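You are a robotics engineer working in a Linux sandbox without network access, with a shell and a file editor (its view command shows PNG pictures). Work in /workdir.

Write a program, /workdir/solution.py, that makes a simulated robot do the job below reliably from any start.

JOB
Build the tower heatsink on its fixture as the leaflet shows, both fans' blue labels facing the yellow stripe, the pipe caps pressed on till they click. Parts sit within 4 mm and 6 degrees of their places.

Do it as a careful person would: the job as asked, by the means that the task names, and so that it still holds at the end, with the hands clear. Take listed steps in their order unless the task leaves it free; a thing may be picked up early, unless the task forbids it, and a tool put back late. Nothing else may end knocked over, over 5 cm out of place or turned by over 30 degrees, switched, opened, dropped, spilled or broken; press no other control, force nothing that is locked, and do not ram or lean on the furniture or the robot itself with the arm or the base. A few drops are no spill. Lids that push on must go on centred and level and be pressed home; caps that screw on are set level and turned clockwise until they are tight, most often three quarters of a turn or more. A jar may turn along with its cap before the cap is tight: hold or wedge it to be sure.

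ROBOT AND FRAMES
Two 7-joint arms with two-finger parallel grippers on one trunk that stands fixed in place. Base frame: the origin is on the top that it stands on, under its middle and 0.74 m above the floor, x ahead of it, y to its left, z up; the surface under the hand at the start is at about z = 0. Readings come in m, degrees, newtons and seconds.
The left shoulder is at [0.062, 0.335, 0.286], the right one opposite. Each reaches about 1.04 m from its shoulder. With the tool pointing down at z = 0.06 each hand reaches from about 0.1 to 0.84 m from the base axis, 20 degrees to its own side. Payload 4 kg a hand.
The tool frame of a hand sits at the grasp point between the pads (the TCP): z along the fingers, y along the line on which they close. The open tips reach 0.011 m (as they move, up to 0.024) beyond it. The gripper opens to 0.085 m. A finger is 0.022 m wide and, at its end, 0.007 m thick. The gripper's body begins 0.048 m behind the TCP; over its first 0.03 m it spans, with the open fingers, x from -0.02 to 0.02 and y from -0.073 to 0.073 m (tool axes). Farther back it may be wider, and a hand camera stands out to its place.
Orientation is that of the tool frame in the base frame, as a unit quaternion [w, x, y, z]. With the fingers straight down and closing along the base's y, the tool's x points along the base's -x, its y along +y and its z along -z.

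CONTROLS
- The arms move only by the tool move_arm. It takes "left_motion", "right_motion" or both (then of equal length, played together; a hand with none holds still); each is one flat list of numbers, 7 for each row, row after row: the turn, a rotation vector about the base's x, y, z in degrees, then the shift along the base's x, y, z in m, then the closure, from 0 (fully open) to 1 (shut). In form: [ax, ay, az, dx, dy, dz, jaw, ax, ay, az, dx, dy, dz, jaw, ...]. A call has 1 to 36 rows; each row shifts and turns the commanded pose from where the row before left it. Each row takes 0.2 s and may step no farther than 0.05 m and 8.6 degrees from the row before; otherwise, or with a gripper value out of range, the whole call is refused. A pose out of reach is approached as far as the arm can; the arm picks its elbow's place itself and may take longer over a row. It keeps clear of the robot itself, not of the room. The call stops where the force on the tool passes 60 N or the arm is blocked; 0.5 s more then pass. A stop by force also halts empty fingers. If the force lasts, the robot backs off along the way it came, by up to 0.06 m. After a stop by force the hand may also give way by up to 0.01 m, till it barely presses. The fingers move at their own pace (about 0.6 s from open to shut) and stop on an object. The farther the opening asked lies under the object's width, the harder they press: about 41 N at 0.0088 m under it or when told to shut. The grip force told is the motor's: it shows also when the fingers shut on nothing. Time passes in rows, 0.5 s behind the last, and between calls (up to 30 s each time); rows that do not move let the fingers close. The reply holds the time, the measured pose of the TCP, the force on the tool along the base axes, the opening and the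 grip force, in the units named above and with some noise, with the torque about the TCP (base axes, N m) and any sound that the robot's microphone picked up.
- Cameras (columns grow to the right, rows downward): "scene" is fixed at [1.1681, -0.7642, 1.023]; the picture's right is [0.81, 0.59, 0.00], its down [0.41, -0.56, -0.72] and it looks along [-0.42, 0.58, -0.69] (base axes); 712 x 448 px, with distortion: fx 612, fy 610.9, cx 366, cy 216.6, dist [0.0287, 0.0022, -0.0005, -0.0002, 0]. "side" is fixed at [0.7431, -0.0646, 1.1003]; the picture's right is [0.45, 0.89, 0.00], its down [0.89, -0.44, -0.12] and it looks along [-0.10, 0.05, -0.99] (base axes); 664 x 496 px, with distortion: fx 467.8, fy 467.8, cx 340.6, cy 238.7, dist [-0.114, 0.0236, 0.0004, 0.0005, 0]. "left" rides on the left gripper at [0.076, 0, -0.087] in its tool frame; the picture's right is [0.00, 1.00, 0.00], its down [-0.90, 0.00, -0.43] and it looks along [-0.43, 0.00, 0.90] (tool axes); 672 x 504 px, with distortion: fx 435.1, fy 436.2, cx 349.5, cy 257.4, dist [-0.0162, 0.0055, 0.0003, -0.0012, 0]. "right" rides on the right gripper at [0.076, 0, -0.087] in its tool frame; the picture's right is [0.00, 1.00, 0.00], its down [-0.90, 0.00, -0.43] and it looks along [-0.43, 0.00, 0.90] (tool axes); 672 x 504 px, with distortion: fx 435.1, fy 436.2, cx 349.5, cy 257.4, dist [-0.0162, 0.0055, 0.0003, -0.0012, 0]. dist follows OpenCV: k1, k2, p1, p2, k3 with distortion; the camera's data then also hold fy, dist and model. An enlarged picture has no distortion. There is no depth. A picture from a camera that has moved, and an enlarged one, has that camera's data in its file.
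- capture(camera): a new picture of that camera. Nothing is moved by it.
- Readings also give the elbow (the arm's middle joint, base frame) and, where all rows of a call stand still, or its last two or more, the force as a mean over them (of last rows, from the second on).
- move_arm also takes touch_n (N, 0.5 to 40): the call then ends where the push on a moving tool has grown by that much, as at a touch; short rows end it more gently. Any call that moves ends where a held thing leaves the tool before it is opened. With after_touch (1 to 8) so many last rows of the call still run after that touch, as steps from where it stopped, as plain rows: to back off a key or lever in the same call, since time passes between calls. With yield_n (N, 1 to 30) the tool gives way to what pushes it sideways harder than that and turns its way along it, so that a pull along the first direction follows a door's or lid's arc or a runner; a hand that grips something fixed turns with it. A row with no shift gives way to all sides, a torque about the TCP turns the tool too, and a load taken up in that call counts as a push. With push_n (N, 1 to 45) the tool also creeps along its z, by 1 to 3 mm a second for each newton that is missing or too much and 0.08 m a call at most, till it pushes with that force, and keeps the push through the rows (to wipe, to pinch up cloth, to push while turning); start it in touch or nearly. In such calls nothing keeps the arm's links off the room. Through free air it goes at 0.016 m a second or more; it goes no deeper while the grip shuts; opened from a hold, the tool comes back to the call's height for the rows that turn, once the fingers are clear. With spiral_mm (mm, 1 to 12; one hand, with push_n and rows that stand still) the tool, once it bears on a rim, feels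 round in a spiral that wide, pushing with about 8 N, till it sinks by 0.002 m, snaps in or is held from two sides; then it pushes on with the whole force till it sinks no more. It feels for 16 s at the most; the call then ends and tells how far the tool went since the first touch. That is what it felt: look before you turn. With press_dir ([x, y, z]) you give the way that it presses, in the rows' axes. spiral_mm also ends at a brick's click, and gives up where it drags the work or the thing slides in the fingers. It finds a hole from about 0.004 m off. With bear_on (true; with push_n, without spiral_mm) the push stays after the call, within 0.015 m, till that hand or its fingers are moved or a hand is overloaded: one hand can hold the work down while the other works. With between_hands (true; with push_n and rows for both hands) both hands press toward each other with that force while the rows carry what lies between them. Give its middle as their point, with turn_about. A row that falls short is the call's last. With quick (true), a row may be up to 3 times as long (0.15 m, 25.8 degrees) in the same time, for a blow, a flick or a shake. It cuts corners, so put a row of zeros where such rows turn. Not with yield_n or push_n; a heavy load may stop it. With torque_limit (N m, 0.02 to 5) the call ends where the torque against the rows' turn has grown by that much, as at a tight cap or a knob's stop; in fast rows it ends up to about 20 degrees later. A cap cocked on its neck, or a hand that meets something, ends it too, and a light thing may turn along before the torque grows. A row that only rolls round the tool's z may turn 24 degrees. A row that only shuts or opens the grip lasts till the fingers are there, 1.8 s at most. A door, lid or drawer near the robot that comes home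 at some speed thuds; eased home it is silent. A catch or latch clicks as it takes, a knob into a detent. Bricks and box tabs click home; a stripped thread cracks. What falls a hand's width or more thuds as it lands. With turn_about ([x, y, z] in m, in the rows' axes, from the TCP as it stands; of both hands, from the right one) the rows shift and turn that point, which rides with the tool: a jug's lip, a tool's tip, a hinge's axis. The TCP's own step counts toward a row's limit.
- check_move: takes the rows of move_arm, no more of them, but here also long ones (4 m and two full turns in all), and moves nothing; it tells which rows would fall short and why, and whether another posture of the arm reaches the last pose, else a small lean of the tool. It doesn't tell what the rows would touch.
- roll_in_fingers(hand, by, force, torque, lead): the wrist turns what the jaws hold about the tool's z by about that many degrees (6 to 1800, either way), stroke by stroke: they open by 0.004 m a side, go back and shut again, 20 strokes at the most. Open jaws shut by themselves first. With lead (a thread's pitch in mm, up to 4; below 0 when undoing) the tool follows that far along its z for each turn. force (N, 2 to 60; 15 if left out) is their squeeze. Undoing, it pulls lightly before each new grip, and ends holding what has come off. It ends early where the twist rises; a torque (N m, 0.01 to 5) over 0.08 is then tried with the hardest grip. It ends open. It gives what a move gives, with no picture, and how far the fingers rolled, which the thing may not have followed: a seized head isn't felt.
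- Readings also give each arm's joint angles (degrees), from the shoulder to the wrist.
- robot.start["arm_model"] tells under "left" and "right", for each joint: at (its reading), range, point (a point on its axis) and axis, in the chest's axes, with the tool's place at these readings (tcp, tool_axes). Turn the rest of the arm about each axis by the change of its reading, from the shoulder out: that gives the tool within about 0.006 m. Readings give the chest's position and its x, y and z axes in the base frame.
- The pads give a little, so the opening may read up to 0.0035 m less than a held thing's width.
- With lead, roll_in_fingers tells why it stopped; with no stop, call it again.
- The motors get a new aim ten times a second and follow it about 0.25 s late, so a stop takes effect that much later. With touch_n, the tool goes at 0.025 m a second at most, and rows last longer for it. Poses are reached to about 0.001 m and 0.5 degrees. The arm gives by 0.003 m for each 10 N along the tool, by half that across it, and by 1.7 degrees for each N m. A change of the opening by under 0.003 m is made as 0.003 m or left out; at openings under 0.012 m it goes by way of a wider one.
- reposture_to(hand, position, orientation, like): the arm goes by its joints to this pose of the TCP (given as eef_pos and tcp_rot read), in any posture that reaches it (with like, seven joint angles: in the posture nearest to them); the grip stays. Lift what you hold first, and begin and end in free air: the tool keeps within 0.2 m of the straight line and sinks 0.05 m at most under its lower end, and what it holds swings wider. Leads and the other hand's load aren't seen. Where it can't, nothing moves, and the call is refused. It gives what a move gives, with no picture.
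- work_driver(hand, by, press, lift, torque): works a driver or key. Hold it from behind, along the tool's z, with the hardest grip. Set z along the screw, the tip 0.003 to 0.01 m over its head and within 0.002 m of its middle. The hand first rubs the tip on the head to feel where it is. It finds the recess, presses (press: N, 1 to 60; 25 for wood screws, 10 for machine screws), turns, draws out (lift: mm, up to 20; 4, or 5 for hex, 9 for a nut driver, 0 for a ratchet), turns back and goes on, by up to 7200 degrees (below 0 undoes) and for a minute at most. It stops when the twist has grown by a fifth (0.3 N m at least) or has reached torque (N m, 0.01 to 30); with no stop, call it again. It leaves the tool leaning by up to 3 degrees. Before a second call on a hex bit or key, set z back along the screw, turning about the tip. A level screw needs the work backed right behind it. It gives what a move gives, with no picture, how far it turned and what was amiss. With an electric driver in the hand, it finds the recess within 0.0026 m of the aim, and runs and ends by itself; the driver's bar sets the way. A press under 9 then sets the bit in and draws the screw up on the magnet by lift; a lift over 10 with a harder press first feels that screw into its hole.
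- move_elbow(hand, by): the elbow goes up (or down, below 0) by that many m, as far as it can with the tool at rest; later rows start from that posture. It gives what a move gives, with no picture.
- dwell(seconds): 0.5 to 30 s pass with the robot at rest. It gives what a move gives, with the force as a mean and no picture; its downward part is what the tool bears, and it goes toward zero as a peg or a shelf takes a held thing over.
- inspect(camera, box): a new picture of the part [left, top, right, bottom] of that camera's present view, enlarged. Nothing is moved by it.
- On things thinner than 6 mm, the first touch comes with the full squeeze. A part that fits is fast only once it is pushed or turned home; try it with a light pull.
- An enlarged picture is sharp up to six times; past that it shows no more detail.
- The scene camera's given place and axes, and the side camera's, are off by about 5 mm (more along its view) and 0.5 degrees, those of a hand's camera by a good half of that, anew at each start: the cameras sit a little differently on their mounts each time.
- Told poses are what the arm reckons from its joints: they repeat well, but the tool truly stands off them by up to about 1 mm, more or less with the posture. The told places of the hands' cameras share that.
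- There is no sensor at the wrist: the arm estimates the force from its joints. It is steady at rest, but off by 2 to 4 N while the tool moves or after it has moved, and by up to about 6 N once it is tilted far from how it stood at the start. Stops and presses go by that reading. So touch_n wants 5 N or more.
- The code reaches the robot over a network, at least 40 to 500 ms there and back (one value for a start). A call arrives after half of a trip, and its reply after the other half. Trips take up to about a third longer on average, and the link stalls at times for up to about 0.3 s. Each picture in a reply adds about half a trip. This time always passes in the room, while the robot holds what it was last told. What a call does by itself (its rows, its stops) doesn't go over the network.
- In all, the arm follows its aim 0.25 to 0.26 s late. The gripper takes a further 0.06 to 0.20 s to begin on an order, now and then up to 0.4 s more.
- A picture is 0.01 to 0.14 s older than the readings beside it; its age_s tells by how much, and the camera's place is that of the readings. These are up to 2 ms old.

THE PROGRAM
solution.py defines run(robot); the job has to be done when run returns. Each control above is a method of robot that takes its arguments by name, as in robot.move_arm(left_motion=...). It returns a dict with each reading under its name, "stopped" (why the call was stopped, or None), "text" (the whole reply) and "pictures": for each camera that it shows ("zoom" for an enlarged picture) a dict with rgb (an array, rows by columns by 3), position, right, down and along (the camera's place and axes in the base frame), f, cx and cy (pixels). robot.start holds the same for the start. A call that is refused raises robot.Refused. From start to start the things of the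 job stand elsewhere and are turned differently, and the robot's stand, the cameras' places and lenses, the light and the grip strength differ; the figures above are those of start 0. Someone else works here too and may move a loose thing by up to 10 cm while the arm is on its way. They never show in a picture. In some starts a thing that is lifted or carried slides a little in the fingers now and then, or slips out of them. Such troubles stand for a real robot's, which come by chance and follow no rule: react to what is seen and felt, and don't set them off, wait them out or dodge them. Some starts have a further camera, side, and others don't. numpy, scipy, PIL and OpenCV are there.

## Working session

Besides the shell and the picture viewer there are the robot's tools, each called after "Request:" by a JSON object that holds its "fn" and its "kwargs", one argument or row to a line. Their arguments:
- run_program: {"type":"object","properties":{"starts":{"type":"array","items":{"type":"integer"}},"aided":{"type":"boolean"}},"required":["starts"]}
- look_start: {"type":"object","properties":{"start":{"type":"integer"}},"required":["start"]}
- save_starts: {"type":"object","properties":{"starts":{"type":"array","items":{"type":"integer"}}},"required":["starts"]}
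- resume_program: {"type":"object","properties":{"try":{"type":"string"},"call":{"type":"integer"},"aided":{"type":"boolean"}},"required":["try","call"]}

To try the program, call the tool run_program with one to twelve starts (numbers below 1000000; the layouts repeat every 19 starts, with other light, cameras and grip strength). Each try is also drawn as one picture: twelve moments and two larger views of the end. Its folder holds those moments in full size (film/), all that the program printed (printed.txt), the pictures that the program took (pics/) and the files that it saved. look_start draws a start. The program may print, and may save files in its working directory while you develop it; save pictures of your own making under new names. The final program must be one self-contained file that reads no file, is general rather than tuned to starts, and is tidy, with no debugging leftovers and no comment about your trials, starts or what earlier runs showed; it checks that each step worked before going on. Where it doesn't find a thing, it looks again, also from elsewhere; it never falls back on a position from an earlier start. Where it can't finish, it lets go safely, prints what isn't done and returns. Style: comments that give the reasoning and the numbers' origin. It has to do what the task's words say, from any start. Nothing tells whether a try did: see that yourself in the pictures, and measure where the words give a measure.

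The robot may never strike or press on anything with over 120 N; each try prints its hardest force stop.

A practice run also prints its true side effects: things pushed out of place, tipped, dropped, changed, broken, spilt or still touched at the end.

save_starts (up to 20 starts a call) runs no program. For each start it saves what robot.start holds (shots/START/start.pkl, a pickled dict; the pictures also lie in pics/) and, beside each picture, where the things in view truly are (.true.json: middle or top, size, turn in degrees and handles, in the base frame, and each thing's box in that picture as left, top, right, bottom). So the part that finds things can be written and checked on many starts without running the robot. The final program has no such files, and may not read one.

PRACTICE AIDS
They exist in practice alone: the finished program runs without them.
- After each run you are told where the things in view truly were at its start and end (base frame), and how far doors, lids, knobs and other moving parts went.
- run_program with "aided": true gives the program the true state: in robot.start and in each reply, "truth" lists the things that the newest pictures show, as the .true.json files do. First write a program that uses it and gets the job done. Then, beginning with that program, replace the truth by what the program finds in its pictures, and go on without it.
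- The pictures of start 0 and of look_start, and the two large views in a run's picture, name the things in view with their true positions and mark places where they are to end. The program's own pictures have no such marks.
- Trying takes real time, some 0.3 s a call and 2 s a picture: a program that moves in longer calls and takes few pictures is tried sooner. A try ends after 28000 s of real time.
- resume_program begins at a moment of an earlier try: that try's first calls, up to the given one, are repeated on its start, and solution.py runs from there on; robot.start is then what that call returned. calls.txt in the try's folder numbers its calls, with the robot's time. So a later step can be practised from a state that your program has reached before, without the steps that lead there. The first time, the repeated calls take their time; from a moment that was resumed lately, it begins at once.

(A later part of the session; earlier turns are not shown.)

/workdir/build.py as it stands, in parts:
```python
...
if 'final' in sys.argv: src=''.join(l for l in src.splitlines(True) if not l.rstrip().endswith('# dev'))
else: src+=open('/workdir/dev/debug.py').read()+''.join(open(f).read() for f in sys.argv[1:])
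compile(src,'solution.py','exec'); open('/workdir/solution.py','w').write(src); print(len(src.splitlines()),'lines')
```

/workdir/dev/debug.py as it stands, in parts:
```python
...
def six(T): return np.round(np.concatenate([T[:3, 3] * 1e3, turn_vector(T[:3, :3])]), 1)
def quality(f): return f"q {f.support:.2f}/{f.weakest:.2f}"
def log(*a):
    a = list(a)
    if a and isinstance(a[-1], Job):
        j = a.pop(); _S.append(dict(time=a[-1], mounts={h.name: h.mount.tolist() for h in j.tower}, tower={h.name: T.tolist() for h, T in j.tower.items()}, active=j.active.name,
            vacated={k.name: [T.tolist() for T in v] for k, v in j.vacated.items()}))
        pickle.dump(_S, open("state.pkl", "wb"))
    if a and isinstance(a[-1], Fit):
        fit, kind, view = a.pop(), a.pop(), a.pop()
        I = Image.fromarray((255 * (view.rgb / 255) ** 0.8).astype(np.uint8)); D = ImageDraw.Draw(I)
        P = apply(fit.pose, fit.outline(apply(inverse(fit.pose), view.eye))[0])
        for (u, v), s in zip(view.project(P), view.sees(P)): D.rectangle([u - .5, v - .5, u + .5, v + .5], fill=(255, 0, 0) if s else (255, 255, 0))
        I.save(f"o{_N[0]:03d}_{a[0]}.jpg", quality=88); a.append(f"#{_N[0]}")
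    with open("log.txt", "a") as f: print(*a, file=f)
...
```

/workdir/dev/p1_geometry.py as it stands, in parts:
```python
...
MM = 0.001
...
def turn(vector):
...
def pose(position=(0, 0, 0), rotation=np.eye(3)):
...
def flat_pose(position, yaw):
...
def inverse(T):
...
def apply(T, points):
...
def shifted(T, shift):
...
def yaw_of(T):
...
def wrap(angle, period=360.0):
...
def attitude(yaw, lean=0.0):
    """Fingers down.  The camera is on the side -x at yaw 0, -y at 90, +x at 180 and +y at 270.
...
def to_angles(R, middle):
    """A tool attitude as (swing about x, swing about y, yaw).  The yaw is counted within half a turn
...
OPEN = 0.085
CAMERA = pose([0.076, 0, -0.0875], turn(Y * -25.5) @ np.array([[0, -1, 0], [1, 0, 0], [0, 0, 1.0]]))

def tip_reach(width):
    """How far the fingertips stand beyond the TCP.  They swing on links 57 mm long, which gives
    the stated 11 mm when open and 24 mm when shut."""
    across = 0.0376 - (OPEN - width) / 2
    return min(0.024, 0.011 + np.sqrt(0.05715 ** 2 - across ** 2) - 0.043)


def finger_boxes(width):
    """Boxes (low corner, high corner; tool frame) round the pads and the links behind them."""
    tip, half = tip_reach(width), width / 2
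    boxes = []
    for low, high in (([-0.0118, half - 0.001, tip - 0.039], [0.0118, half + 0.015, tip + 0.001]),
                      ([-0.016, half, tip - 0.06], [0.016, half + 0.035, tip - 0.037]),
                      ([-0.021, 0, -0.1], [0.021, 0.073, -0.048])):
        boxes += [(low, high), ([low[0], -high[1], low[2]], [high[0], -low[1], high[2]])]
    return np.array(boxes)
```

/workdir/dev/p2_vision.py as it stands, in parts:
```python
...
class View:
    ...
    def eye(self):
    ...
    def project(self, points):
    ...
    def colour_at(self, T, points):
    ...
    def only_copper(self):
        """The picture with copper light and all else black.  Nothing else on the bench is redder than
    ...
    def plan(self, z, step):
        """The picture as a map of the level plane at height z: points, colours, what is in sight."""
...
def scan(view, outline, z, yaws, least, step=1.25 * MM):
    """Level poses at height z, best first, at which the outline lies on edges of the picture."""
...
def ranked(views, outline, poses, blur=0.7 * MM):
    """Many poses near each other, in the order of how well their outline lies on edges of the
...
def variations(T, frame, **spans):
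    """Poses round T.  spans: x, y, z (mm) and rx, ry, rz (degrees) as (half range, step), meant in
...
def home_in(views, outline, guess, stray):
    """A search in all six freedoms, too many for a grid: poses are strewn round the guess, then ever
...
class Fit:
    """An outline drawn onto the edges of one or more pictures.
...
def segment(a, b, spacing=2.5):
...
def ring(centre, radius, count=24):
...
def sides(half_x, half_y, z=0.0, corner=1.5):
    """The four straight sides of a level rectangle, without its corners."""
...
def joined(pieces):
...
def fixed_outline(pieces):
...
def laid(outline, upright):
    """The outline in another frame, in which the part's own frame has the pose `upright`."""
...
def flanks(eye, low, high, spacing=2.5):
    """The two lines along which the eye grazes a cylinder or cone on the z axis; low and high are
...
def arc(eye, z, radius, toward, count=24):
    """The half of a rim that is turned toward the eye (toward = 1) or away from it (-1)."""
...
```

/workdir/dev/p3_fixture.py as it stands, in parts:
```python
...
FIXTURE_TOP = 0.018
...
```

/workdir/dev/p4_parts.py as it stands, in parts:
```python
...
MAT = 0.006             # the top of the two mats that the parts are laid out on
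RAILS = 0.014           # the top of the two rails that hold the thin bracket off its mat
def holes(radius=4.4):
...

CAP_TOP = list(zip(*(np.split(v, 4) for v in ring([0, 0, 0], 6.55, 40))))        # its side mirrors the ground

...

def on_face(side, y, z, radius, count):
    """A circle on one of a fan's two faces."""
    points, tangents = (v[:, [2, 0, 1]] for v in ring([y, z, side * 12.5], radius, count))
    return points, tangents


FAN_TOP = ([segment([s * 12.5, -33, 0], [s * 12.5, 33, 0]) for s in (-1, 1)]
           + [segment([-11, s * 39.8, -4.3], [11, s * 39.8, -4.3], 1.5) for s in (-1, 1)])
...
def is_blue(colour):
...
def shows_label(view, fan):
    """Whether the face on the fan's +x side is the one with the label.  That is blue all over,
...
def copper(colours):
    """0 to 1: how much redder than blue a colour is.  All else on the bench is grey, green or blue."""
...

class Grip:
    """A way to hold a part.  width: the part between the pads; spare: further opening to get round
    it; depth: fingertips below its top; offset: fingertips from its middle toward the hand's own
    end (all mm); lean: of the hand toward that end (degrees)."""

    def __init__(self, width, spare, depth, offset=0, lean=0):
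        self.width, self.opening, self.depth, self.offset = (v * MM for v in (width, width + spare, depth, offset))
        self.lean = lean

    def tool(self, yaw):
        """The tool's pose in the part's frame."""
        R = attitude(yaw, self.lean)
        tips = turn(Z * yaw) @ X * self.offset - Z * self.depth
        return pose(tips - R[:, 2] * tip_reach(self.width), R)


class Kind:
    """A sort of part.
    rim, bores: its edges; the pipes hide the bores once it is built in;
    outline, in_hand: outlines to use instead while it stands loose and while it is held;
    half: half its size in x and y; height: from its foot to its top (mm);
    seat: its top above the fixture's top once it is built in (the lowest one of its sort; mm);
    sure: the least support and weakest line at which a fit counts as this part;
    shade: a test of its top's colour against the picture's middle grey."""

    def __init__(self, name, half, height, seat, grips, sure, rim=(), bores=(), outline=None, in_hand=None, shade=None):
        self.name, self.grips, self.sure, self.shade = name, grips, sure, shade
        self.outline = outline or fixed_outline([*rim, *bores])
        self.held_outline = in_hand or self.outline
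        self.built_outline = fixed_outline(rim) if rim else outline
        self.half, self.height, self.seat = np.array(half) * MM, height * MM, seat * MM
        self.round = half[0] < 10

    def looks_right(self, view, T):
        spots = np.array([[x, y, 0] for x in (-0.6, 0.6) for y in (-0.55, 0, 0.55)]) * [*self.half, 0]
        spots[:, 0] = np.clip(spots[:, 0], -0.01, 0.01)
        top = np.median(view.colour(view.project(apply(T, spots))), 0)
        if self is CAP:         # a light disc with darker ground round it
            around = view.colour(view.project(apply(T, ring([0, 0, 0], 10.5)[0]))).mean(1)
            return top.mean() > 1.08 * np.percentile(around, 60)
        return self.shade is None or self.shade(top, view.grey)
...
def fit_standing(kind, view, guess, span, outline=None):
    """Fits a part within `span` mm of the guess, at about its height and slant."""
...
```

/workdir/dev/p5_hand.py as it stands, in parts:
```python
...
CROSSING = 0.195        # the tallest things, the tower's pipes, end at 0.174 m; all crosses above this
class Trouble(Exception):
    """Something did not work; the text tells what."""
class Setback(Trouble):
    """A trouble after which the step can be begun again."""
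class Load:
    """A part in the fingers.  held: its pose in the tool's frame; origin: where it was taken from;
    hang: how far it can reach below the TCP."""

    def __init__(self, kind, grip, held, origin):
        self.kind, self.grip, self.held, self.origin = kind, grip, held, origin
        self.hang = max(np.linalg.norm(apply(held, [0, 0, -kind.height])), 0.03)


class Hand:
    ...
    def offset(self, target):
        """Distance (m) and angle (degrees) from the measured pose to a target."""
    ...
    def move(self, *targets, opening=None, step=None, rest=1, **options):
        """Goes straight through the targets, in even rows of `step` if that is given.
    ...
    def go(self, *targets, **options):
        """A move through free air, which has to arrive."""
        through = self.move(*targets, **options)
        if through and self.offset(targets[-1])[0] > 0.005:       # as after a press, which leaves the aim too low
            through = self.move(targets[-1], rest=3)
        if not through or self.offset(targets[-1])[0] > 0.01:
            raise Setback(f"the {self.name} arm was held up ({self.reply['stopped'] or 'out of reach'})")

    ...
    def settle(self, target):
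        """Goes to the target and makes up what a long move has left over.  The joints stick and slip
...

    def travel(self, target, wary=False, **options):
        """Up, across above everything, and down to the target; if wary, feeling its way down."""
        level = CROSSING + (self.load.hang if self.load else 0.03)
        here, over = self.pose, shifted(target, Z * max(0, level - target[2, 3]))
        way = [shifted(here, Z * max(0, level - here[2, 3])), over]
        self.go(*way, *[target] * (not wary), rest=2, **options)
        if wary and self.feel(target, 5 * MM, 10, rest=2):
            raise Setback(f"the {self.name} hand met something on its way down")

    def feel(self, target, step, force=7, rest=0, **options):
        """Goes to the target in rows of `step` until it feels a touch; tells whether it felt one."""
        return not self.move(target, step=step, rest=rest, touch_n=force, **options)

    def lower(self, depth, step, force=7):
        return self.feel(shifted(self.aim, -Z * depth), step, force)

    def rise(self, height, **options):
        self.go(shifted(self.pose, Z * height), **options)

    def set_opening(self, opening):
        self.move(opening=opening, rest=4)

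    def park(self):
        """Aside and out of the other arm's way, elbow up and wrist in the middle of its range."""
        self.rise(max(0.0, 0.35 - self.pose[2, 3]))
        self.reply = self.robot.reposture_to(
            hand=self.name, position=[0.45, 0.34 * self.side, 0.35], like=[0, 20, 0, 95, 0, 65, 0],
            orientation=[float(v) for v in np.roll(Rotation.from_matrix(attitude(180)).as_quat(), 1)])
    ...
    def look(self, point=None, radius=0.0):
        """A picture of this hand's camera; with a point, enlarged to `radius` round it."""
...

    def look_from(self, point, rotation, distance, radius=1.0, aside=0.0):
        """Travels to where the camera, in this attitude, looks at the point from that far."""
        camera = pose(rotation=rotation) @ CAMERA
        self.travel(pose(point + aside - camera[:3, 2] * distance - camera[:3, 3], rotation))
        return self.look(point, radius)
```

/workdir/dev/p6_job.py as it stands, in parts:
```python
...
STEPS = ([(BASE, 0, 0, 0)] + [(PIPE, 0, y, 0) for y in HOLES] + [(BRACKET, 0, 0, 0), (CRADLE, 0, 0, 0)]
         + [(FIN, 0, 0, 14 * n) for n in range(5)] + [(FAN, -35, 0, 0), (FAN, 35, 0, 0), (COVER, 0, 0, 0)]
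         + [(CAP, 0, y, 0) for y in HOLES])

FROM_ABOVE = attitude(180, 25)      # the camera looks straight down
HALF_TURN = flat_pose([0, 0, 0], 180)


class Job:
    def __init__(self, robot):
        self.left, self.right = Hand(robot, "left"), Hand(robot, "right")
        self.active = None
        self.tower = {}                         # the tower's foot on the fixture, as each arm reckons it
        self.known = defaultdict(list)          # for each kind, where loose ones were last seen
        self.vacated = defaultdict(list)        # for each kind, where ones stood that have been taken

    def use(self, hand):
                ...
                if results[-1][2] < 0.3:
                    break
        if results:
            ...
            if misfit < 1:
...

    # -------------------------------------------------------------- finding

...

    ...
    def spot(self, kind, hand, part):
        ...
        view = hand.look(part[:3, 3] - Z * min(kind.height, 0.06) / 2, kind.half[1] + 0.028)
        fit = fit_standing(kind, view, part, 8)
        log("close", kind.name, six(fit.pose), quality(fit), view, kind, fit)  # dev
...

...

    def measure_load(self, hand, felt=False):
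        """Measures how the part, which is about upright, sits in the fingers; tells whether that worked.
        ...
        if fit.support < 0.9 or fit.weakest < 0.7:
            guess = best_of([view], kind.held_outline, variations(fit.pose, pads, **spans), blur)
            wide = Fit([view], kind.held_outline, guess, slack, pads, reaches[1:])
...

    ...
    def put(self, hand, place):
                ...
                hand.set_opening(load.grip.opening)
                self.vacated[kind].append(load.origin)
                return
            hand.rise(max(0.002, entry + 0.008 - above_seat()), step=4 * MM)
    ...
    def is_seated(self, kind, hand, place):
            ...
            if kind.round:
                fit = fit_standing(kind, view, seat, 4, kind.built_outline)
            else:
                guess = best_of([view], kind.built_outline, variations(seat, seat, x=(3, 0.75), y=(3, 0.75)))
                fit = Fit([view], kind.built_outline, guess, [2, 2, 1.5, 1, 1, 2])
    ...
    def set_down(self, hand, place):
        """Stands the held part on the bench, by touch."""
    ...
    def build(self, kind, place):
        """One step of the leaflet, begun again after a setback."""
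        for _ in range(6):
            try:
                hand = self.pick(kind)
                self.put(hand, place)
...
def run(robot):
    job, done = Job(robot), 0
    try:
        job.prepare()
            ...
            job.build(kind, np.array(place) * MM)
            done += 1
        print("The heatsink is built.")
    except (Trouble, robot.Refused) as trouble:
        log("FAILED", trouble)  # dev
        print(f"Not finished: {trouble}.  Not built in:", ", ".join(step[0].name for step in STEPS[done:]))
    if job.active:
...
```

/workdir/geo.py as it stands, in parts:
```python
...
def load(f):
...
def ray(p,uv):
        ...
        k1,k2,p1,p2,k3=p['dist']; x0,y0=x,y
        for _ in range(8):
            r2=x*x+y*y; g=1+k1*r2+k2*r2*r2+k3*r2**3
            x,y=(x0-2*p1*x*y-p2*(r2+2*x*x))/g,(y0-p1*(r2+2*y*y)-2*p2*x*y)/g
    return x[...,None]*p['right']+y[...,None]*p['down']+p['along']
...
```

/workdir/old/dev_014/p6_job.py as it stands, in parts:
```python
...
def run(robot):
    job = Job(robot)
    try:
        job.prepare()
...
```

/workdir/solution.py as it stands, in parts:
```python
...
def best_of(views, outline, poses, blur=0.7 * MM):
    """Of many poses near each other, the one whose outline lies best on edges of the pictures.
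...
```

View /workdir/start0/pics/000_scene.png

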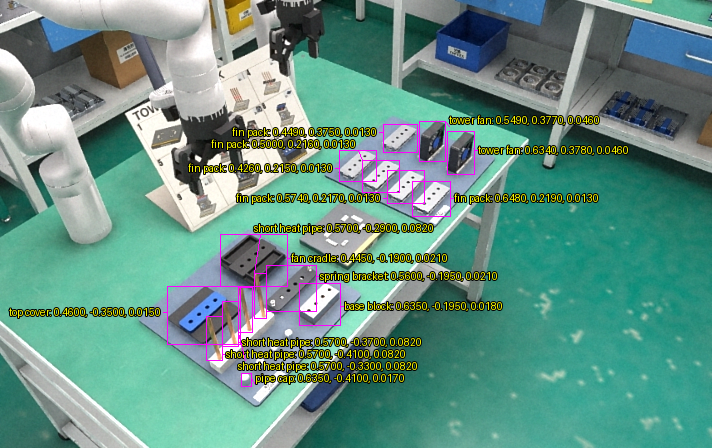

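```bash
cd /workdir; python3 - <<'E'
s=open('dev/p4_parts.py').read()
head=s[:s.index('class Grip:')]
head=head.replace('''CAP_TOP = list''','''CAP_TOP = list''')
head=head.replace('''def on_face(''','''def cap_side(eye):
    """A lying cap.  Its closed end is chamfered, and the other one shows the bore."""
    top = eye[2] > 0.03
    ends = [ring([0, 0, 0], 6.55, 40) if top else arc(eye, 0, 6.55, 1, 40), arc(eye, -21, 7.7, 1, 40)]
    bore = [ring([0, 0, -21], 4.3, 24)] * (eye[2] < -0.05)
    return joined(flanks(eye, (-20, 7.8), (-2, 7.8), 1.5) + ends + bore)


def on_face(''')
tail='''class Grip:
    """A way to hold a part.  width: the part between the pads; spare: further opening to get round
    it; depth: fingertips below its frame; offset: fingertips from its middle toward the hand's own
    end; short: how much sooner they may touch the ground (all mm); lean: of the hand toward that end
    (degrees).  An interim grip only serves to set the part down where it can be taken better."""

    def __init__(self, width, spare, depth, offset=0, lean=0, short=None, interim=False):
        self.width, self.opening, self.depth, self.offset = (v * MM for v in (width, width + spare, depth, offset))
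        self.short = (short or max(1.5, 0.3 * depth)) * MM
        self.lean, self.interim = lean, interim

    def tool(self, yaw):
        """The tool's pose in the part's frame."""
        R = attitude(yaw, self.lean)
        tips = turn(Z * yaw) @ X * self.offset - Z * self.depth
        return pose(tips - R[:, 2] * tip_reach(self.width), R)


class Kind:
    """A sort of part, standing upright.
    half: half its size in x and y; height: from its foot to its top (mm);
    seat: its top above the fixture's top once it is built in (the lowest one of its sort; mm);
    sure: the least support and weakest line at which a fit counts as this part;
    rim, bores: its edges; the pipes hide the bores once it is built in;
    outline, in_hand: outlines to use instead while it stands loose and while it is held;
    shade: a test of its top's colour, given the picture's middle grey and that of the ground round it;
    stray: how far it may be from where a picture from high above puts it, as `slack` in Fit."""

    def __init__(self, name, half, height, seat, grips, sure, rim=(), bores=(), outline=None, in_hand=None,
                 shade=None, stray=(7, 7, 12, 8, 12, 4)):
        self.name, self.grips, self.sure, self.shade, self.stray = name, grips, sure, shade, np.array(stray)
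        self.outline = outline or fixed_outline([*rim, *bores])
        self.held_outline = in_hand or self.outline
        self.rim_outline = fixed_outline(rim) if rim else outline
        self.half, self.height, self.seat = np.array(half) * MM, height * MM, seat * MM
        self.round = half[0] == half[1] < 10
        self.standing, self.lying, self.upright = self, None, np.eye(4)

    def on_its_side(self, upright, half, height, grips, sure, outline=None, **more):
        """The same part fallen over.  That frame has z up and y toward the part's top end; `upright`
        is the origin (mm) and spin (degrees) of the part's own frame in it."""
        upright = pose(np.array(upright[:3]) * MM, turn(X * -90) @ turn(Z * upright[3]))
        self.lying = Kind(self.name, half, height, 0, grips, sure, outline=outline and laid(outline, upright), **more)
        self.lying.standing, self.lying.upright = self, upright
        return self.lying

    def looks_right(self, view, T):
        spots = np.array([[x, y, 0] for x in (-0.6, 0.6) for y in (-0.55, 0, 0.55)]) * [*self.half, 0]
        spots[:, 0] = np.clip(spots[:, 0], -0.01, 0.01)
        around = view.colour_at(T, ring([0, 0, 0], 1.35 * self.half[1] / MM)[0]).mean(1)
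        top = np.median(view.colour_at(T, spots), 0)
        return self.shade is None or self.shade(top, view.grey, np.percentile(around, 60))

    def matches(self, fit):
        return fit.support >= self.sure[0] and fit.weakest >= self.sure[1]


# The pipes stand up to 128 mm above a part's seat, but the palm is only 71 mm behind the fingertips.
# So the low parts are held near one end with the hand leaning outward, which lets it take them all
# the way down.  The depths keep the pads' lower corners off what lies beneath.  Further grips are
# for when a neighbour is in a finger's way, or the bracket has left its rails.
UPRIGHT = (6, 6, 12, 0, 0, 0)
BASE = Kind("base block", (19, 42), 24, 24, [Grip(38, 16, 15), Grip(38, 8, 10, 22), Grip(38, 8, 10, -22)], (0.7, 0.3),
            sides(19, 42), holes(4.1), shade=lambda top, grey, _: top[0] > 1.1 * top[2] or top.min() > 1.2 * grey)
PIPE = Kind("heat pipe", (4, 4), 152, 156, [Grip(8, 20, 36)], (0.6, 0.3),
            outline=standing_pipe, in_hand=whole_pipe, stray=UPRIGHT)
BRACKET = Kind("spring bracket", (19, 64), 3, 27,
               [Grip(38, 14, 3, 44, 38), Grip(38, 14, 3.5, short=2, interim=True)], (0.6, 0.2),
               sides(19, 64, corner=10) + [ring([0, y, 11], 4.7) for y in (-58, 58)], holes())
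CRADLE = Kind("fan cradle", (52, 52), 27, 54, [Grip(44, 10, 2.5, 21, 35)], (0.62, 0.0),
              sides(22, 52)[:2] + sides(22, 52, corner=3)[2:]
              + [segment([s * 52, -44, 2], [s * 52, 44, 2], 4) for s in (-1, 1)], holes(),
              shade=lambda top, grey, _: top.mean() < 1.15 * grey and not is_blue(top))
FIN = Kind("fin pack", (22, 52), 14, 70, [Grip(44, 10, 7.5, 36, 22), Grip(44, 10, 8, interim=True)], (0.7, 0.3),
           sides(22, 52), holes(4.3), shade=lambda top, grey, _: top.mean() > 0.95 * grey and not is_blue(top))
FAN = Kind("fan", (12.5, 40), 80, 124, [Grip(80, 5, 25)], (0.55, 0.0), FAN_TOP, outline=fan_outline,
           shade=lambda top, grey, _: top.mean() < 1.4 * grey and not is_blue(top))
COVER = Kind("top cover", (52, 52), 18, 138, [Grip(36, 16, 6)], (0.7, 0.3), sides(18, 50, corner=8), holes(),
             shade=lambda top, *_: is_blue(top))
CAP = Kind("pipe cap", (8, 8), 21, 159, [Grip(15.6, 14, 14)], (0.8, 0.6), CAP_TOP, in_hand=whole_cap,
           shade=lambda top, _, around: top.mean() > 1.08 * around, stray=UPRIGHT)

# What has fallen over is taken with the hand leaning toward its top end.  Once the part is turned
# upright, the hand then points a little downward, clear of the bench and with its camera on top.
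LYING_PIPE = PIPE.on_its_side(
    (0, 76, 0, 0), (4, 76), 4, [Grip(8, 16, 2.6, -16, -15, 3), Grip(8, 16, 5, short=3, interim=True)], (0.6, 0.3),
    whole_pipe, rim=sides(4, 74)[:2], shade=lambda top, *_: copper(top) > 0.3, stray=(6, 14, 12, 9, 0, 3))
LYING_CAP = CAP.on_its_side(
    (0, 10.5, 0, 0), (7.8, 10.5), 7.8, [Grip(15.6, 12, 2.5, -3.5, -20, 2), Grip(15.6, 12, 5, short=3, interim=True)],
    (0.7, 0.4), cap_side, rim=sides(7.8, 10.5), shade=CAP.shade, stray=(6, 6, 10, 4, 0, 10))
LYING_FAN = FAN.on_its_side(
    (0, 40, -12.5, -90), (40, 40), 25, [Grip(80, 5, 16, -15, -20, interim=True)], (0.6, 0.2),
    rim=sides(40, 40, corner=6) + [ring([0, 0, 0], 15, 32)],
    bores=[ring([x, y, 0], 2.2, 8) for x in (-34.6, 34.6) for y in (-34.6, 34.6)], stray=(7, 7, 10, 10, 10, 4))

HALF_TURN = flat_pose([0, 0, 0], 180)


# ------------------------------------------------------------------ finding parts

def pipe_candidates(view):
    """Places where a copper streak rises from the bench as a standing pipe would."""
    points, _, seen = view.plan(MAT, 2 * MM)
    redness = ndimage.gaussian_filter(copper(view.rgb), 1.5)
    score = np.zeros(seen.shape)
    heights = np.arange(0.036, 0.152, 0.008)
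    for z in heights:
        pixels = view.project(points + z * Z)
        score += ndimage.map_coordinates(redness, [pixels[..., 1], pixels[..., 0]], order=1) / len(heights)
    peaks = np.argwhere((score == ndimage.maximum_filter(score, 15)) & (score > 0.5))
    return [pose(points[cell] + PIPE.height * Z) for cell in sorted(map(tuple, peaks), key=lambda c: -score[c])]


def fit_near(kind, view, guess, span, outline=None):
    """Fits a part within `span` mm of the guess, at about its height and slant."""
    outline, frame = outline or kind.outline, pose(guess[:3, 3])
    if kind.round:          # their edges are small and close together, so the search has to be fine
        near = ranked([view], outline, variations(guess, frame, x=(span, 0.4), y=(span, 0.4)), 0.3 * MM)[0]
        return Fit([view], outline, near, [3, 3, 0, 0, 0, 0], reaches=(0.7, 0.5))
    near = ranked([view], outline, variations(guess, frame, x=(span, 1), y=(span, 1), rz=(span / 2, 1)))[0]
    return Fit([view], outline, near, [3, 3, 1.5, 0.3, 0.3, 3])


def distinct(poses, apart):
    kept = []
    for T in poses:
        if all(np.linalg.norm(T[:2, 3] - other[:2, 3]) > apart for other in kept):
            kept.append(T)
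    return kept


def find_standing(kind, view):
    """Upright parts of this kind in a picture from high above, best first: the poses of those that
    fit well, and of those that fit only in part, as one does that is askew."""
    if kind is PIPE:
        guesses = pipe_candidates(view)
    else:
        z = kind.height + (RAILS if kind is BRACKET else MAT)
        guesses = scan(view, kind.outline, z, [0] if kind.round else np.arange(0, 180, 3), 0.25)
    guesses = [T for T in guesses[:60] if kind.looks_right(view, T)]
    fits = sorted((fit_near(kind, view, T, 4) for T in guesses[:12]), key=lambda fit: -fit.support - 0.3 * fit.weakest)
    for fit in fits[:6]: log("survey", kind.name, six(fit.pose), quality(fit))  # dev
    good = [fit.pose for fit in fits if kind.matches(fit)]
    found = distinct(good + [fit.pose for fit in fits if fit.support > 0.55 * kind.sure[0]], 1.8 * kind.half[0])
    count = len(distinct(good, 1.8 * kind.half[0]))
    return found[:count], found[count:]


def find_lying(kind, view):
    """Likely poses of parts that have fallen over, best first."""
    if kind is LYING_PIPE:
        view = view.only_copper()
        guesses = scan(view, kind.rim_outline, MAT + kind.height, np.arange(0, 180, 1.5), 0.15)[:300]
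        shares = [np.mean(view.colour_at(T, segment([0, -72, 0], [0, 72, 0])[0]) > 25) for T in guesses]
        return distinct([guesses[k] for k in np.argsort(shares)[::-1] if shares[k] > 0.55], 0.03)
    guesses = scan(view, kind.rim_outline, MAT + kind.height, np.arange(0, 180, 3), 0.25)
    return distinct([T for T in guesses[:60] if kind.looks_right(view, T)], 1.8 * kind.half[0])


def fit_askew(kind, views, guess):
    """Fits a part that has come to rest near the guess, maybe at another height or on a slant.
    It takes pictures from several sides, for one alone tells little of either."""
    coarse = [view.only_copper() for view in views] if kind is LYING_PIPE else views
    slack = np.minimum(kind.stray, 5)
    starts = [home_in(coarse, kind.outline, guess, kind.stray)]
    if kind in (LYING_PIPE, LYING_CAP):         # either end may be the top
        starts.append(home_in(coarse, kind.outline, starts[0] @ HALF_TURN, kind.stray / 3))
    reaches = (1.2, 0.7, 0.5) if kind.half[0] < 0.01 else (3.0, 2.0, 1.0, 0.5)
    return max((Fit(views, kind.outline, T, slack, T, reaches) for T in starts), key=lambda fit: fit.support)
'''
open('dev/p4_parts.py','w').write(head+tail)

s=open('dev/p5_hand.py').read()
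s=s.replace('''    """A part in the fingers.  held: its pose in the tool's frame; origin: where it was taken from;
    hang: how far it can reach below the TCP."""''','''    """A part in the fingers.  held: its pose in the tool's frame; origin: where it was taken from;
    hang: how far it can reach below the TCP."""''')
s=s.replace('''        if not through or self.offset(targets[-1])[0] > 0.01:
''','''        distance, angle = self.offset(targets[-1])
        if not through or distance > 0.01 or angle > 5:
''')
s=s.replace('''    def look_from(self, point, rotation, distance, radius=1.0, aside=0.0):
        """Travels to where the camera, in this attitude, looks at the point from that far."""
        camera = pose(rotation=rotation) @ CAMERA
        self.travel(pose(point + aside - camera[:3, 2] * distance - camera[:3, 3], rotation))
        return self.look(point, radius)''','''    def look_from(self, point, rotation, distance, radius=1.0, aside=0.0):
        self.travel(facing(point + aside, rotation, distance))
        return self.look(point, radius)''')
open('dev/p5_hand.py','w').write(s)

s=open('dev/p1_geometry.py').read()
s=s.replace('''def tip_reach(width):''','''def facing(point, rotation, distance):
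    """The tool's pose, in this attitude, at which its camera looks at the point from that far."""
    camera = pose(rotation=rotation) @ CAMERA
    return pose(point - camera[:3, 2] * distance - camera[:3, 3], rotation)


def tip_reach(width):''')
s=s.replace('''    return np.array(boxes)

''','''    return np.array(boxes)


def hand_balls(width):
    """Balls (centre in the tool's frame, radius) round the knuckles, the palm, the wrist and the camera."""
    return np.array([[0, s * (width / 2 + 0.018), -0.035, 0.02] for s in (-1, 1)]
                    + [[0, s * 0.03, -0.065, 0.03] for s in (-1, 1)]
                    + [[0, 0, -0.11, 0.045], [0, 0, -0.17, 0.05], [0, 0, -0.25, 0.06], [0.076, 0, -0.1, 0.033]])

''')
open('dev/p1_geometry.py','w').write(s)
E
cat > dev/gather2.py <<'E'

def run(robot):
    job = Job.__new__(Job)
    hands = {n: Hand(robot, n) for n in ("left", "right")}
    key = None
    for k, (mounts, tower, items) in CASES.items():
        pass
E
rm dev/gather2.py; grep -h "^SURVEY" runs/016_start6/log.txt | cut -c1-1500; for s in 2 6 13 7; do grep -h "^DROP" runs/016_start$s/log.txt | head -20; echo; done
```

```text
SURVEY 50 [('base block', [0.582, -0.199, 0.018], 89.0, 0), ('spring bracket', [0.507, -0.197, 0.021], 89.0, 0), ('fan cradle', [0.392, -0.19, 0.021], 89.0, 0), ('tower fan', [0.57, 0.35, 0.046], 90.0, 0), ('tower fan', [0.485, 0.35, 0.046], 90.0, 0), ('fin pack', [0.581, 0.19, 0.013], 90.0, 0), ('fin pack', [0.507, 0.19, 0.013], 90.0, 0), ('fin pack', [0.433, 0.19, 0.013], 90.0, 0), ('fin pack', [0.359, 0.19, 0.013], 90.0, 0), ('fin pack', [0.385, 0.35, 0.013], 90.0, 0), ('top cover', [0.405, -0.351, 0.015], 89.0, 0), ('short heat pipe', [0.511, -0.411, 0.082], 95.0, 3), ('short heat pipe', [0.512, -0.375, 0.082], 89.0, 3), ('short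 heat pipe', [0.451, -0.249, 0.01], -165.0, 90), ('short heat pipe', [0.552, -0.223, 0.033], 152.0, 89), ('pipe cap', [0.559, -0.392, 0.017], 74.0, 0)]
SURVEY 51 [('base block', [0.582, -0.199, 0.018], 89.0, 0), ('spring bracket', [0.507, -0.197, 0.021], 89.0, 0), ('fan cradle', [0.392, -0.19, 0.021], 89.0, 0), ('tower fan', [0.57, 0.35, 0.046], 90.0, 0), ('tower fan', [0.485, 0.35, 0.046], 90.0, 0), ('fin pack', [0.581, 0.19, 0.013], 90.0, 0), ('fin pack', [0.507, 0.19, 0.013], 90.0, 0), ('fin pack', [0.433, 0.19, 0.013], 90.0, 0), ('fin pack', [0.359, 0.19, 0.013], 90.0, 0), ('fin pack', [0.385, 0.35, 0.013], 90.0, 0), ('top cover', [0.405, -0.351, 0.015], 89.0, 0), ('short heat pipe', [0.511, -0.411, 0.082], 95.0, 3), ('short heat pipe', [0.512, -0.375, 0.082], 89.0, 3), ('short heat pipe', [0.451, -0.249, 0.01], -165.0, 90), ('short heat pipe', [0.552, -0.223, 0.033], 152.0, 89), ('pipe cap', [0.559, -0.392, 0.017], 74.0, 0)]
SURVEY 62 [('base block', [0.582, -0.199, 0.018], 89.0, 0), ('spring bracket', [0.507, -0.197, 0.021], 89.0, 0), ('fan cradle', [0.392, -0.19, 0.021], 89.0, 0), ('tower fan', [0.499, 0.374, 0.029], 111.0, 90), ('tower fan', [0.498, 0.095, 0.056], 90.0, 59), ('fin pack', [0.581, 0.19, 0.013], 90.0, 0), ('fin pack', [0.507, 0.19, 0.013], 90.0, 0), ('fin pack', [0.433, 0.19, 0.013], 90.0, 0), ('fin pack', [0.41, 0.042, 0.016], 90.0, 154), ('fin pack', [0.378, 0.376, 0.013], 55.0, 0), ('top cover', [0.405, -0.351, 0.015], 89.0, 0), ('short heat pipe', [0.511, -0.411, 0.082], 95.0, 3), ('short heat pipe', [0.512, -0.375, 0.082], 89.0, 3), ('short heat pipe', [0.451, -0.249, 0.01], -165.0, 90), ('short heat pipe', [0.552, -0.223, 0.033], 152.0, 89), ('pipe cap', [0.559, -0.392, 0.017], 74.0, 0)]
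SURVEY 63 [('base block', [0.582, -0.199, 0.018], 89.0, 0), ('spring bracket', [0.507, -0.197, 0.021], 89.0, 0), ('fan cradle', [0.392, -0.19, 0.021], 89.0, 0), ('tower fan', [0.499, 0.374, 0.029], 111.0, 90), ('tower fan', [0.498, 0.095, 0.056], 90.0, 59), ('fin pack', [0.581, 0.19, 0.013], 90.0, 0), ('fin pack', [0.507, 0.19, 0.013], 90.0, 0), ('fin pack', [0.433, 0.19, 0.013], 90.0, 0), ('fin pack', [0.41, 0.042, 0.016], 90.0, 154), ('fin pack', [0.378, 0.376, 0.013], 55.0, 0), ('top cover', [0.405, -0.351, 0.015], 89.0, 0), ('short heat pipe', [0.511, -0.411, 0.082], 95.0, 3), ('short heat pipe', [0.512, -0.375, 0.082], 89.0, 3), ('short heat pipe', [0.451, -0.249, 0.01], -165.0, 90), ('short heat pipe', [0.552, -0.223, 0.033], 152.0, 89), ('pipe cap', [0.559, -0.392, 0.017], 74.0, 0)]
DROP heat pipe 0.11 from [ 520.  -379.4  158. ] at [ 519.2 -379.9  324. ] 
DROP heat pipe 0.57 from [ 519.9 -339.4  158. ] at [ 506.2 -137.9  335.2]  thud
DROP pipe cap 0.26 from [ 584.8 -379.7   27. ] at [ 579.5 -357.7  228.3]  thud
DROP pipe cap 0.19 from [ 584.7 -419.7   27. ] at [ 583.7 -414.9  226.9]  thud
DROP pipe cap 0.65 from [ 584.8 -459.6   27. ] at [ 515.  -122.5  227.1]  thud
DROP pipe cap 0.1 from [ 584.7 -339.7   27. ] at [ 583.4 -340.   214.2] 
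DROP top cover 0.8 from [ 409.4 -400.    23.6] at [500.1 -49.5 229.8]  thud
DROP fan 0.52 from [484.5 300.6  85.9] at [493.4 106.2 262.2]  thud
DROP fan 0.72 from [569.8 301.2  85.7] at [504.3 -27.9 262. ]  thud
DROP fin pack 0.82 from [385.  300.6  20.5] at [499.4  -6.1 247.4] 
DROP fin pack 0.66 from [359.2 140.7  20.5] at [481.8  20.7 248.6]  thud

DROP heat pipe 0.44 from [ 520.5 -329.1  158. ] at [ 513.1 -206.4  335.1]  thud
DROP heat pipe 0.16 from [ 520.4 -289.1  158. ] at [ 519.4 -288.6  335.1] 
DROP pipe cap 0.56 from [ 579.9 -373.4   27. ] at [ 522.8 -108.   226.1]  thud
DROP pipe cap 0.09 from [ 580.9 -293.8   27. ] at [ 580.7 -294.   214.5] 
DROP pipe cap 0.84 from [ 580.2 -333.2   27. ] at [500.9   0.9 225.9]  thud
DROP top cover 0.17 from [ 405.6 -350.    24.1] at [ 407.1 -344.1  230.1]  thud
DROP fan 0.68 from [484.6 350.1  85.9] at [499.   22.3 262.9]  thud
DROP fan 0.19 from [569.8 350.2  85.9] at [568.1 343.6 262.3]  thud
DROP fin pack 0.28 from [385.  350.1  20.4] at [391.7 375.3 247.1]  thud
DROP fin pack 0.79 from [359.  190.   20.4] at [499.7  43.8 246.8] 

DROP heat pipe 0.5 from [ 519.8 -379.9  158. ] at [ 509.7 -215.5  334.4]  thud
DROP heat pipe 0.31 from [ 519.9 -340.   158. ] at [ 515.4 -287.4  336.1]  thud, thud
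DROP pipe cap 0.53 from [ 584.5 -460.3   27. ] at [ 529.6 -195.3  228. ]  thud
DROP pipe cap 0.52 from [ 584.4 -420.2   27. ] at [ 533.2 -195.4  226.7]  thud
DROP pipe cap 0.61 from [ 584.5 -380.2   27. ] at [ 519.3 -125.2  226.4]  thud
DROP pipe cap 0.54 from [ 584.3 -340.4   27. ] at [ 525.9 -138.1  228. ]  thud
DROP spring bracket 0.41 from [ 510.2 -244.9   17.5] at [ 506.6 -159.3  256.5]  thud, thud
DROP top cover 0.35 from [ 409.3 -400.5   24.4] at [ 429.4 -320.8  231. ]  thud
DROP fan 0.66 from [484.5 300.5  85.2] at [498.9  -2.6 261.7]  thud
DROP fan 0.11 from [569.4 300.2  85.5] at [569.2 300.5 263.2] 
DROP fin pack 0.52 from [384.5 300.3  19.9] at [441.8 169.3 247.5] 
DROP fin pack 0.6 from [358.7 140.7  20.1] at [463.6  44.7 247.4]  thud

DROP heat pipe 0.52 from [ 570.2 -329.8  158. ] at [ 557.6 -124.7  335.4]  thud
DROP heat pipe 0.51 from [ 570.  -369.6  158. ] at [ 557.9 -146.   335.6]  thud
DROP pipe cap 0.66 from [ 635.4 -370.    27. ] at [560.2 -42.8 226.1]  thud, thud
DROP pipe cap 0.6 from [ 635.2 -410.1   27. ] at [ 572.  -106.   226.2]  thud
DROP pipe cap 0.05 from [ 635.2 -330.2   27. ] at [ 635.  -330.5  184.2] 
DROP pipe cap 0.13 from [ 635.1 -289.9   27. ] at [ 634.9 -289.2  227. ] 
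DROP top cover 0.24 from [ 460.1 -350.    23.9] at [ 465.7 -327.1  231.2]  thud
DROP fan 0.58 from [535.  363.7  85.3] at [547.4  83.1 262.8]  thud
DROP fan 0.55 from [619.8 362.3  85.6] at [577.6 141.9 262.2]  thud
DROP fin pack 0.27 from [435.  365.5  20.3] at [442.  389.9 247.1]  thud
DROP fin pack 0.62 from [554.2 203.8  20.5] at [551.   76.3 246.7]  thud
```

```bash
cd /workdir; python3 - <<'E'
s=open('dev/p6_job.py').read()
s=s.replace('''FROM_ABOVE = attitude(180, 25)      # the camera looks straight down
HALF_TURN = flat_pose([0, 0, 0], 180)
''','''FROM_ABOVE = attitude(180, 25)      # the camera looks straight down

# Boxes (low corner, high corner; the tower's frame) that the hand has to keep out of.
BENCH = ([-1, -1, -1], [1, 1, 0])
LEAFLET = ([-1, -0.25, 0], [-0.26, 0.25, 0.235])
''')
s=s.replace('''        self.known = defaultdict(list)          # for each kind, where loose ones were last seen
        self.vacated = defaultdict(list)        # for each kind, where ones stood that have been taken
''','''        self.known = defaultdict(list)          # for each kind, where loose ones were last seen
        self.done = 0                           # how many of the steps are built
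''')
a=s.index('    # -------------------------------------------------------------- finding')
b=s.index('    def measure_load(')
s=s[:a]+'''    # -------------------------------------------------------------- keeping clear

    def room(self, points, *more):
        """How far each point is from what has been built, and from further boxes."""
        boxes = [([0, 0, -1], [0, 0, -1]), *more]
        for kind, *place in STEPS[:self.done]:
            top = np.array(place) * MM + Z * kind.seat
            boxes.append((top - [*kind.half, kind.height], top + [*kind.half, 0]))
        low, high = np.moveaxis(np.array(boxes), 1, 0)[:, :, None]
        points = apply(inverse(self.tower[self.active]), points)
        return np.linalg.norm(points - np.clip(points, low, high), axis=-1).min(0)

    def in_sight(self, eye, part):
        """Whether the line of sight to a part passes the tower, whose own parts are not to be taken."""
        return self.room(np.linspace(part[:3, 3], eye, 100)).min() > 0.006

    def hand_fits(self, tool, opening):
        balls = hand_balls(opening)
        return np.all(self.room(apply(tool, balls[:, :3]), BENCH, LEAFLET) > balls[:, 3])

    # -------------------------------------------------------------- finding

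    def candidates(self, kind, home, other):
        """Places to try: those seen before, then what searches from ever other places turn up.
        Gives the kind (standing or lying), the pose, and whether that is beyond doubt."""
        searches = [(home, 0, 0.29), (home, 0.06, 0.14), (home, 0, 0), (home, -0.12, 0.18), (home, -0.04, 0.42),
                    (other, 0.06, 0.2), (other, -0.08, 0.3)]
        while self.known[kind]:
            yield kind, self.known[kind].pop(0), True
        for hand, ahead, aside in searches + searches[:3]:
            self.use(hand)
            point = self.tower[hand][:3, 3] * [1, 1, 0] + [ahead, aside * hand.side, 0]
            view = hand.look_from(point, FROM_ABOVE, 0.45)
            self.known[kind], doubtful = ([T for T in poses if self.in_sight(view.eye, T)]
                                          for poses in find_standing(kind, view))
            while self.known[kind]:
                yield kind, self.known[kind].pop(0), True
            if kind.lying:
                for T in [T for T in find_lying(kind.lying, view) if self.in_sight(view.eye, T)][:3]:
                    yield kind.lying, T, False
            for T in doubtful[:2]:
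                yield kind, T, False

    def spot(self, kind, hand, part):
        """Looks closely where a part is thought to be.  Gives its pose, or None if it is not
        there at that height, and the picture."""
        view = hand.look(part[:3, 3] - Z * min(kind.height, 0.06) / 2, kind.half[1] + 0.028)
        fit = fit_near(kind, view, part, 8)
        log("close", kind.name, six(fit.pose), quality(fit), view, kind, fit)  # dev
        return fit.pose if kind.matches(fit) and kind.looks_right(view, fit.pose) else None, view

    def study(self, kind, hand, seen):
        """Measures a part from up to three sides, whatever its height and slant; None if there is none."""
        views = []
        for swing in ((20, 0), (-20, 0), (0, 20), (14, 14), (-14, 14), (0, -14), (0, 0)):
            rotation = turn([*swing, 0]) @ FROM_ABOVE
            tool = facing(seen[:3, 3], rotation, 0.35)
            if len(views) < 3 and self.in_sight((tool @ CAMERA)[:3, 3], seen) and self.hand_fits(tool, OPEN):
                views.append(hand.look_from(seen[:3, 3], rotation, 0.35, kind.half[1] + 0.035))
        if len(views) < 2:
            return None
        fit = fit_askew(kind, views, seen)
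        log("askew", kind.name, kind is not kind.standing, six(seen), len(views), six(fit.pose), quality(fit), views[0], kind, fit)  # dev
        found = kind.matches(fit) and kind.looks_right(views[0], fit.pose)
        return fit.pose if found and self.in_sight(views[0].eye, fit.pose) else None

    def label_side(self, hand, fan):
        """A fan's pose with x pointing out of its label; None if no label shows."""
        for named in sorted((fan, fan @ HALF_TURN), key=lambda T: abs(yaw_of(T))):
            middle = apply(named, [0.0125, 0, -0.04])
            if shows_label(hand.look_from(middle, named[:3, :3] @ attitude(180, -15), 0.28, 0.06), named):
                return named
        return None

    # -------------------------------------------------------------- taking

    def holds(self, kind, hand, part):
        """Ways to take a part for which there is room, best first: its pose (named as the way
        needs it), a grip, and the tool's pose in the part's frame."""
        def spun(*angles):
            return [part @ flat_pose([0, 0, 0], angle) for angle in angles]

        def twist(named, yaw):
            return abs(wrap(yaw_of(named) + yaw - hand.inward))

        ways = []
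        for grip in kind.grips:
            if kind.round:
                pairs = [(flat_pose(part[:3, 3], spin * hand.side), hand.inward) for spin in (0, 90, 45, -45)]
            elif kind is FAN:           # its label fixes its name, but the camera may be on either side
                pairs = [(part, yaw) for yaw in ((0, 180) if abs(wrap(yaw_of(part))) > 110 else (180, 0))]
            else:
                if kind is kind.standing:
                    pairs = [(named, hand.inward) for named in spun(0, 180)]
                elif kind is LYING_FAN:             # any of its four sides can become the top
                    pairs = [(named, 270) for named in spun(0, 90, 180, 270)]
                else:
                    pairs = [(part, 270), (part, 90)][:1 + grip.interim]
                pairs = sorted(pairs, key=lambda pair: twist(*pair))[:None if grip.lean else 1]
            ways += [(named, grip, grip.tool(yaw)) for named, yaw in pairs]
        return [(named, grip, tool) for named, grip, tool in ways if self.hand_fits(named @ tool, grip.opening)]

    def take_as_seen(self, kind, hand, seen):
        """The short way, for a part that stands level on its mat; tells whether the hand now holds it."""
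        ways = self.holds(kind, hand, seen)
        if not ways or np.linalg.norm(seen[:2, 3] - self.tower[hand][:2, 3]) < 0.15:
            return False
        part, grip, tool = ways[0]
        aside = X * 0.035 * kind.round      # else pipes hide each other, and a wrong height does not show
        if not hand.reach(shifted(part @ tool, Z * (grip.depth + 0.09) + aside), OPEN):
            return False
        part, view = self.spot(kind, hand, part)
        if kind is FAN and part is not None and not (apply(inverse(part), view.eye)[0] > 0.03 and shows_label(view, part)):
            part = self.label_side(hand, part)
        return part is not None and self.grasp(kind, hand, part, 1.5 * MM)

    def take_after_study(self, kind, hand, seen):
        """The long way, for a part that has been dropped or moved."""
        hand.move(shifted(hand.pose, Z * 0.05), rest=0)
        hand.set_opening(OPEN)
        part = self.study(kind, hand, seen)
        if kind is FAN and part is not None:
            part = self.label_side(hand, part)
        return part is not None and self.grasp(kind, hand, part, 4 * MM)

    def grasp(self, kind, hand, seen, agree):
        """Takes a part, unless a last look from just above finds it more than `agree` off or
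        something is in the fingers' way at every grip."""
        for part, grip, tool in self.holds(kind, hand, seen):
            back = part[:3, 2] * (grip.depth + 0.015)
            if not hand.reach(shifted(part @ tool, back), grip.opening):
                log("not reached", six(hand.pose), six(part @ tool))  # dev
                continue
            again, _ = self.spot(kind, hand, part)
            if again is None or np.linalg.norm(again[:3, 3] - part[:3, 3]) > agree:
                return False
            hand.settle(shifted(again @ tool, back))
            if hand.feel(again @ tool, 3 * MM, 9) and hand.offset(again @ tool)[0] > grip.short:
                log("touched at pick", six(hand.pose), six(again @ tool))  # dev
                hand.go(shifted(hand.pose, back), step=5 * MM)
                continue
            self.close_on(kind, hand, grip, again)
            return True
        return False

    def close_on(self, kind, hand, grip, part):
        held = inverse(hand.pose) @ part
        held[1, 3] = 0              # the pads centre it
        hand.set_opening(0)
        if abs(hand.width - grip.width) > 4 * MM:
            hand.set_opening(grip.opening)
            raise Setback(f"the fingers did not close on the {kind.name}")
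        hand.load = Load(kind.standing, grip, held @ kind.upright, part @ kind.upright)
        hand.go(shifted(hand.aim, Z * 0.03), step=6 * MM, rest=0)       # out of the rack, clear of neighbours

    def lay_ready(self, kind, hand):
        """Sets the held part down where there is room for its proper grip: on the bench between the
        fixture and the leaflet, a fan upright, and the thin bracket jutting out over the fixture's corner."""
        spot = [-0.055, 0.062 * hand.side, 0] if kind is BRACKET else [-0.142, 0, -FIXTURE_TOP]
        rest = pose(Z * FAN.height) if kind is LYING_FAN else pose(Z * kind.height) @ kind.upright
        yaw = to_angles((rest @ inverse(hand.load.held))[:3, :3], 0)[2]
        self.set_down(hand, self.tower[hand] @ flat_pose(spot, hand.inward - yaw) @ rest)

    def pick(self, kind):
        """Takes a loose part with the hand on whose side it is; gives that hand."""
        home, other = (self.left, self.right) if kind in (FIN, FAN) else (self.right, self.left)
        for state, seen, sure in self.candidates(kind, home, other):
            across = (seen[1, 3] - self.tower[home][1, 3]) * other.side
            hand = other if across > 0.15 and kind not in (PIPE, CAP) else home
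            self.use(hand)
            if (sure and self.take_as_seen(state, hand, seen)) or self.take_after_study(state, hand, seen):
                if hand.load.grip.interim:
                    self.lay_ready(state, hand)
                    raise Setback(f"the {kind.name} had to be set down for a better grip")
                return hand
        raise Trouble(f"no loose {kind.name} was found that could be taken")

'''+s[b:]
s=s.replace("best_of([view], kind.held_outline, variations(fit.pose, pads, **spans), blur)","ranked([view], kind.held_outline, variations(fit.pose, pads, **spans), blur)[0]")
s=s.replace("best_of([view], kind.built_outline, variations(seat, seat, x=(3, 0.75), y=(3, 0.75)))","ranked([view], kind.built_outline, variations(seat, seat, x=(3, 0.75), y=(3, 0.75)))[0]")
s=s.replace("kind.built_outline","kind.rim_outline").replace("fit_standing(","fit_near(")
s=s.replace("                self.vacated[kind].append(load.origin)\n","")
s=s.replace('''        for _ in range(6):
            try:
                hand = self.pick(kind)''','''        for _ in range(8):
            try:
                hand = self.pick(kind)''')
s=s.replace('''    job, done = Job(robot), 0
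''','''    job = Job(robot)
''').replace("            done += 1\n","            job.done += 1\n").replace("STEPS[done:]","STEPS[job.done:]")
open('dev/p6_job.py','w').write(s)

s=open('dev/p5_hand.py').read()
a=s.index('    def travel('); b=s.index('    def feel(')
s=s[:a]+'''    def travel(self, target, wary=False, **options):
        """Up, across above everything, and down to the target; if wary, feeling its way down."""
        level = CROSSING + (self.load.hang if self.load else 0.03)
        wary = wary and target[2, 3] < level
        here, over = self.pose, shifted(target, Z * max(0, level - target[2, 3]))
        way = [shifted(here, Z * max(0, level - here[2, 3])), over]
        self.go(*way, *[target] * (not wary), rest=2, **options)
        if wary and self.feel(target, 5 * MM, 10, rest=2):
            raise Setback(f"the {self.name} hand met something on its way down")

    def reach(self, target, opening):
        """Feels its way down to a pose among the parts; tells whether the empty hand got there."""
        try:
            distance, angle = self.offset(target)
            if distance > 0.11 or angle > 20:
                self.travel(target, wary=True, opening=opening)
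            else:
                self.feel(target, 5 * MM, 10, rest=2, opening=opening)
            distance, angle = self.offset(target)
            if distance < 0.004 and angle < 3 and not self.reply["stopped"]:
                return True
        except Setback as setback:
            print("Setback:", setback)
        self.move(shifted(self.pose, Z * 0.04), step=0.01)
        return False

'''+s[b:]
s=s.replace("self.travel(facing(point + aside, rotation, distance))","self.travel(facing(point + aside, rotation, distance), wary=True)")
open('dev/p5_hand.py','w').write(s)

s=open('dev/debug.py').read()
s=s.replace(''', active=j.active.name,
            vacated={k.name: [T.tolist() for T in v] for k, v in j.vacated.items()}))''',''', active=j.active.name))''')
open('dev/debug.py','w').write(s)
E
ls runs/016_start6/ | head -80 | tr '\n' ' '; python3 -c "
import pickle
for s in (2,6,13,7):
    for n in {2:(34,46),6:(50,62),13:(35,47),7:(85,97)}[s]:
        p=pickle.load(open(f'/workdir/runs/016_start{s}/v{n:03d}.pkl','rb')); print(s,n,p['mount'][:3,3]*1e3)
"
```

```text
calls.txt film film.png log.txt o027_close.jpg o028_close.jpg o029_close.jpg o030_close.jpg o032_close.jpg o033_close.jpg o035_askew.jpg o036_close.jpg o037_close.jpg o038_close.jpg o039_close.jpg o040_close.jpg o041_close.jpg o043_close.jpg o044_close.jpg o046_askew.jpg o048_close.jpg o049_close.jpg o053_close.jpg o054_close.jpg o055_close.jpg o056_close.jpg o058_close.jpg o059_close.jpg o060_close.jpg o061_close.jpg pics printed.txt solution.py v001.pkl v002.pkl v003.pkl v004.pkl v005.pkl v006.pkl v007.pkl v008.pkl v009.pkl v010.pkl v011.pkl v012.pkl v013.pkl v014.pkl v015.pkl v016.pkl v017.pkl v018.pkl v019.pkl v020.pkl v021.pkl v022.pkl v023.pkl v024.pkl v025.pkl v026.pkl v027.pkl v028.pkl v029.pkl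 v030.pkl v031.pkl v032.pkl v033.pkl v034.pkl v035.pkl v036.pkl v037.pkl v038.pkl v039.pkl v040.pkl v041.pkl v042.pkl v043.pkl v044.pkl v045.pkl v046.pkl v047.pkl 2 34 [-0.01361243 -0.36103206  2.00280171]
2 46 [-2.1075217  -0.30416864  5.5342012 ]
6 50 [-0.36053827 -4.36818871  5.36933254]
6 62 [ 3.16828456 -2.19188574 -3.31343155]
13 35 [ 2.45988551 -1.99274404 -0.38895774]
13 47 [ 0.40148779  1.901213   -0.9179661 ]
7 85 [4.47467212 1.4362104  0.583918  ]
7 97 [ 1.16533666 -0.00598668 -1.18290241]
```

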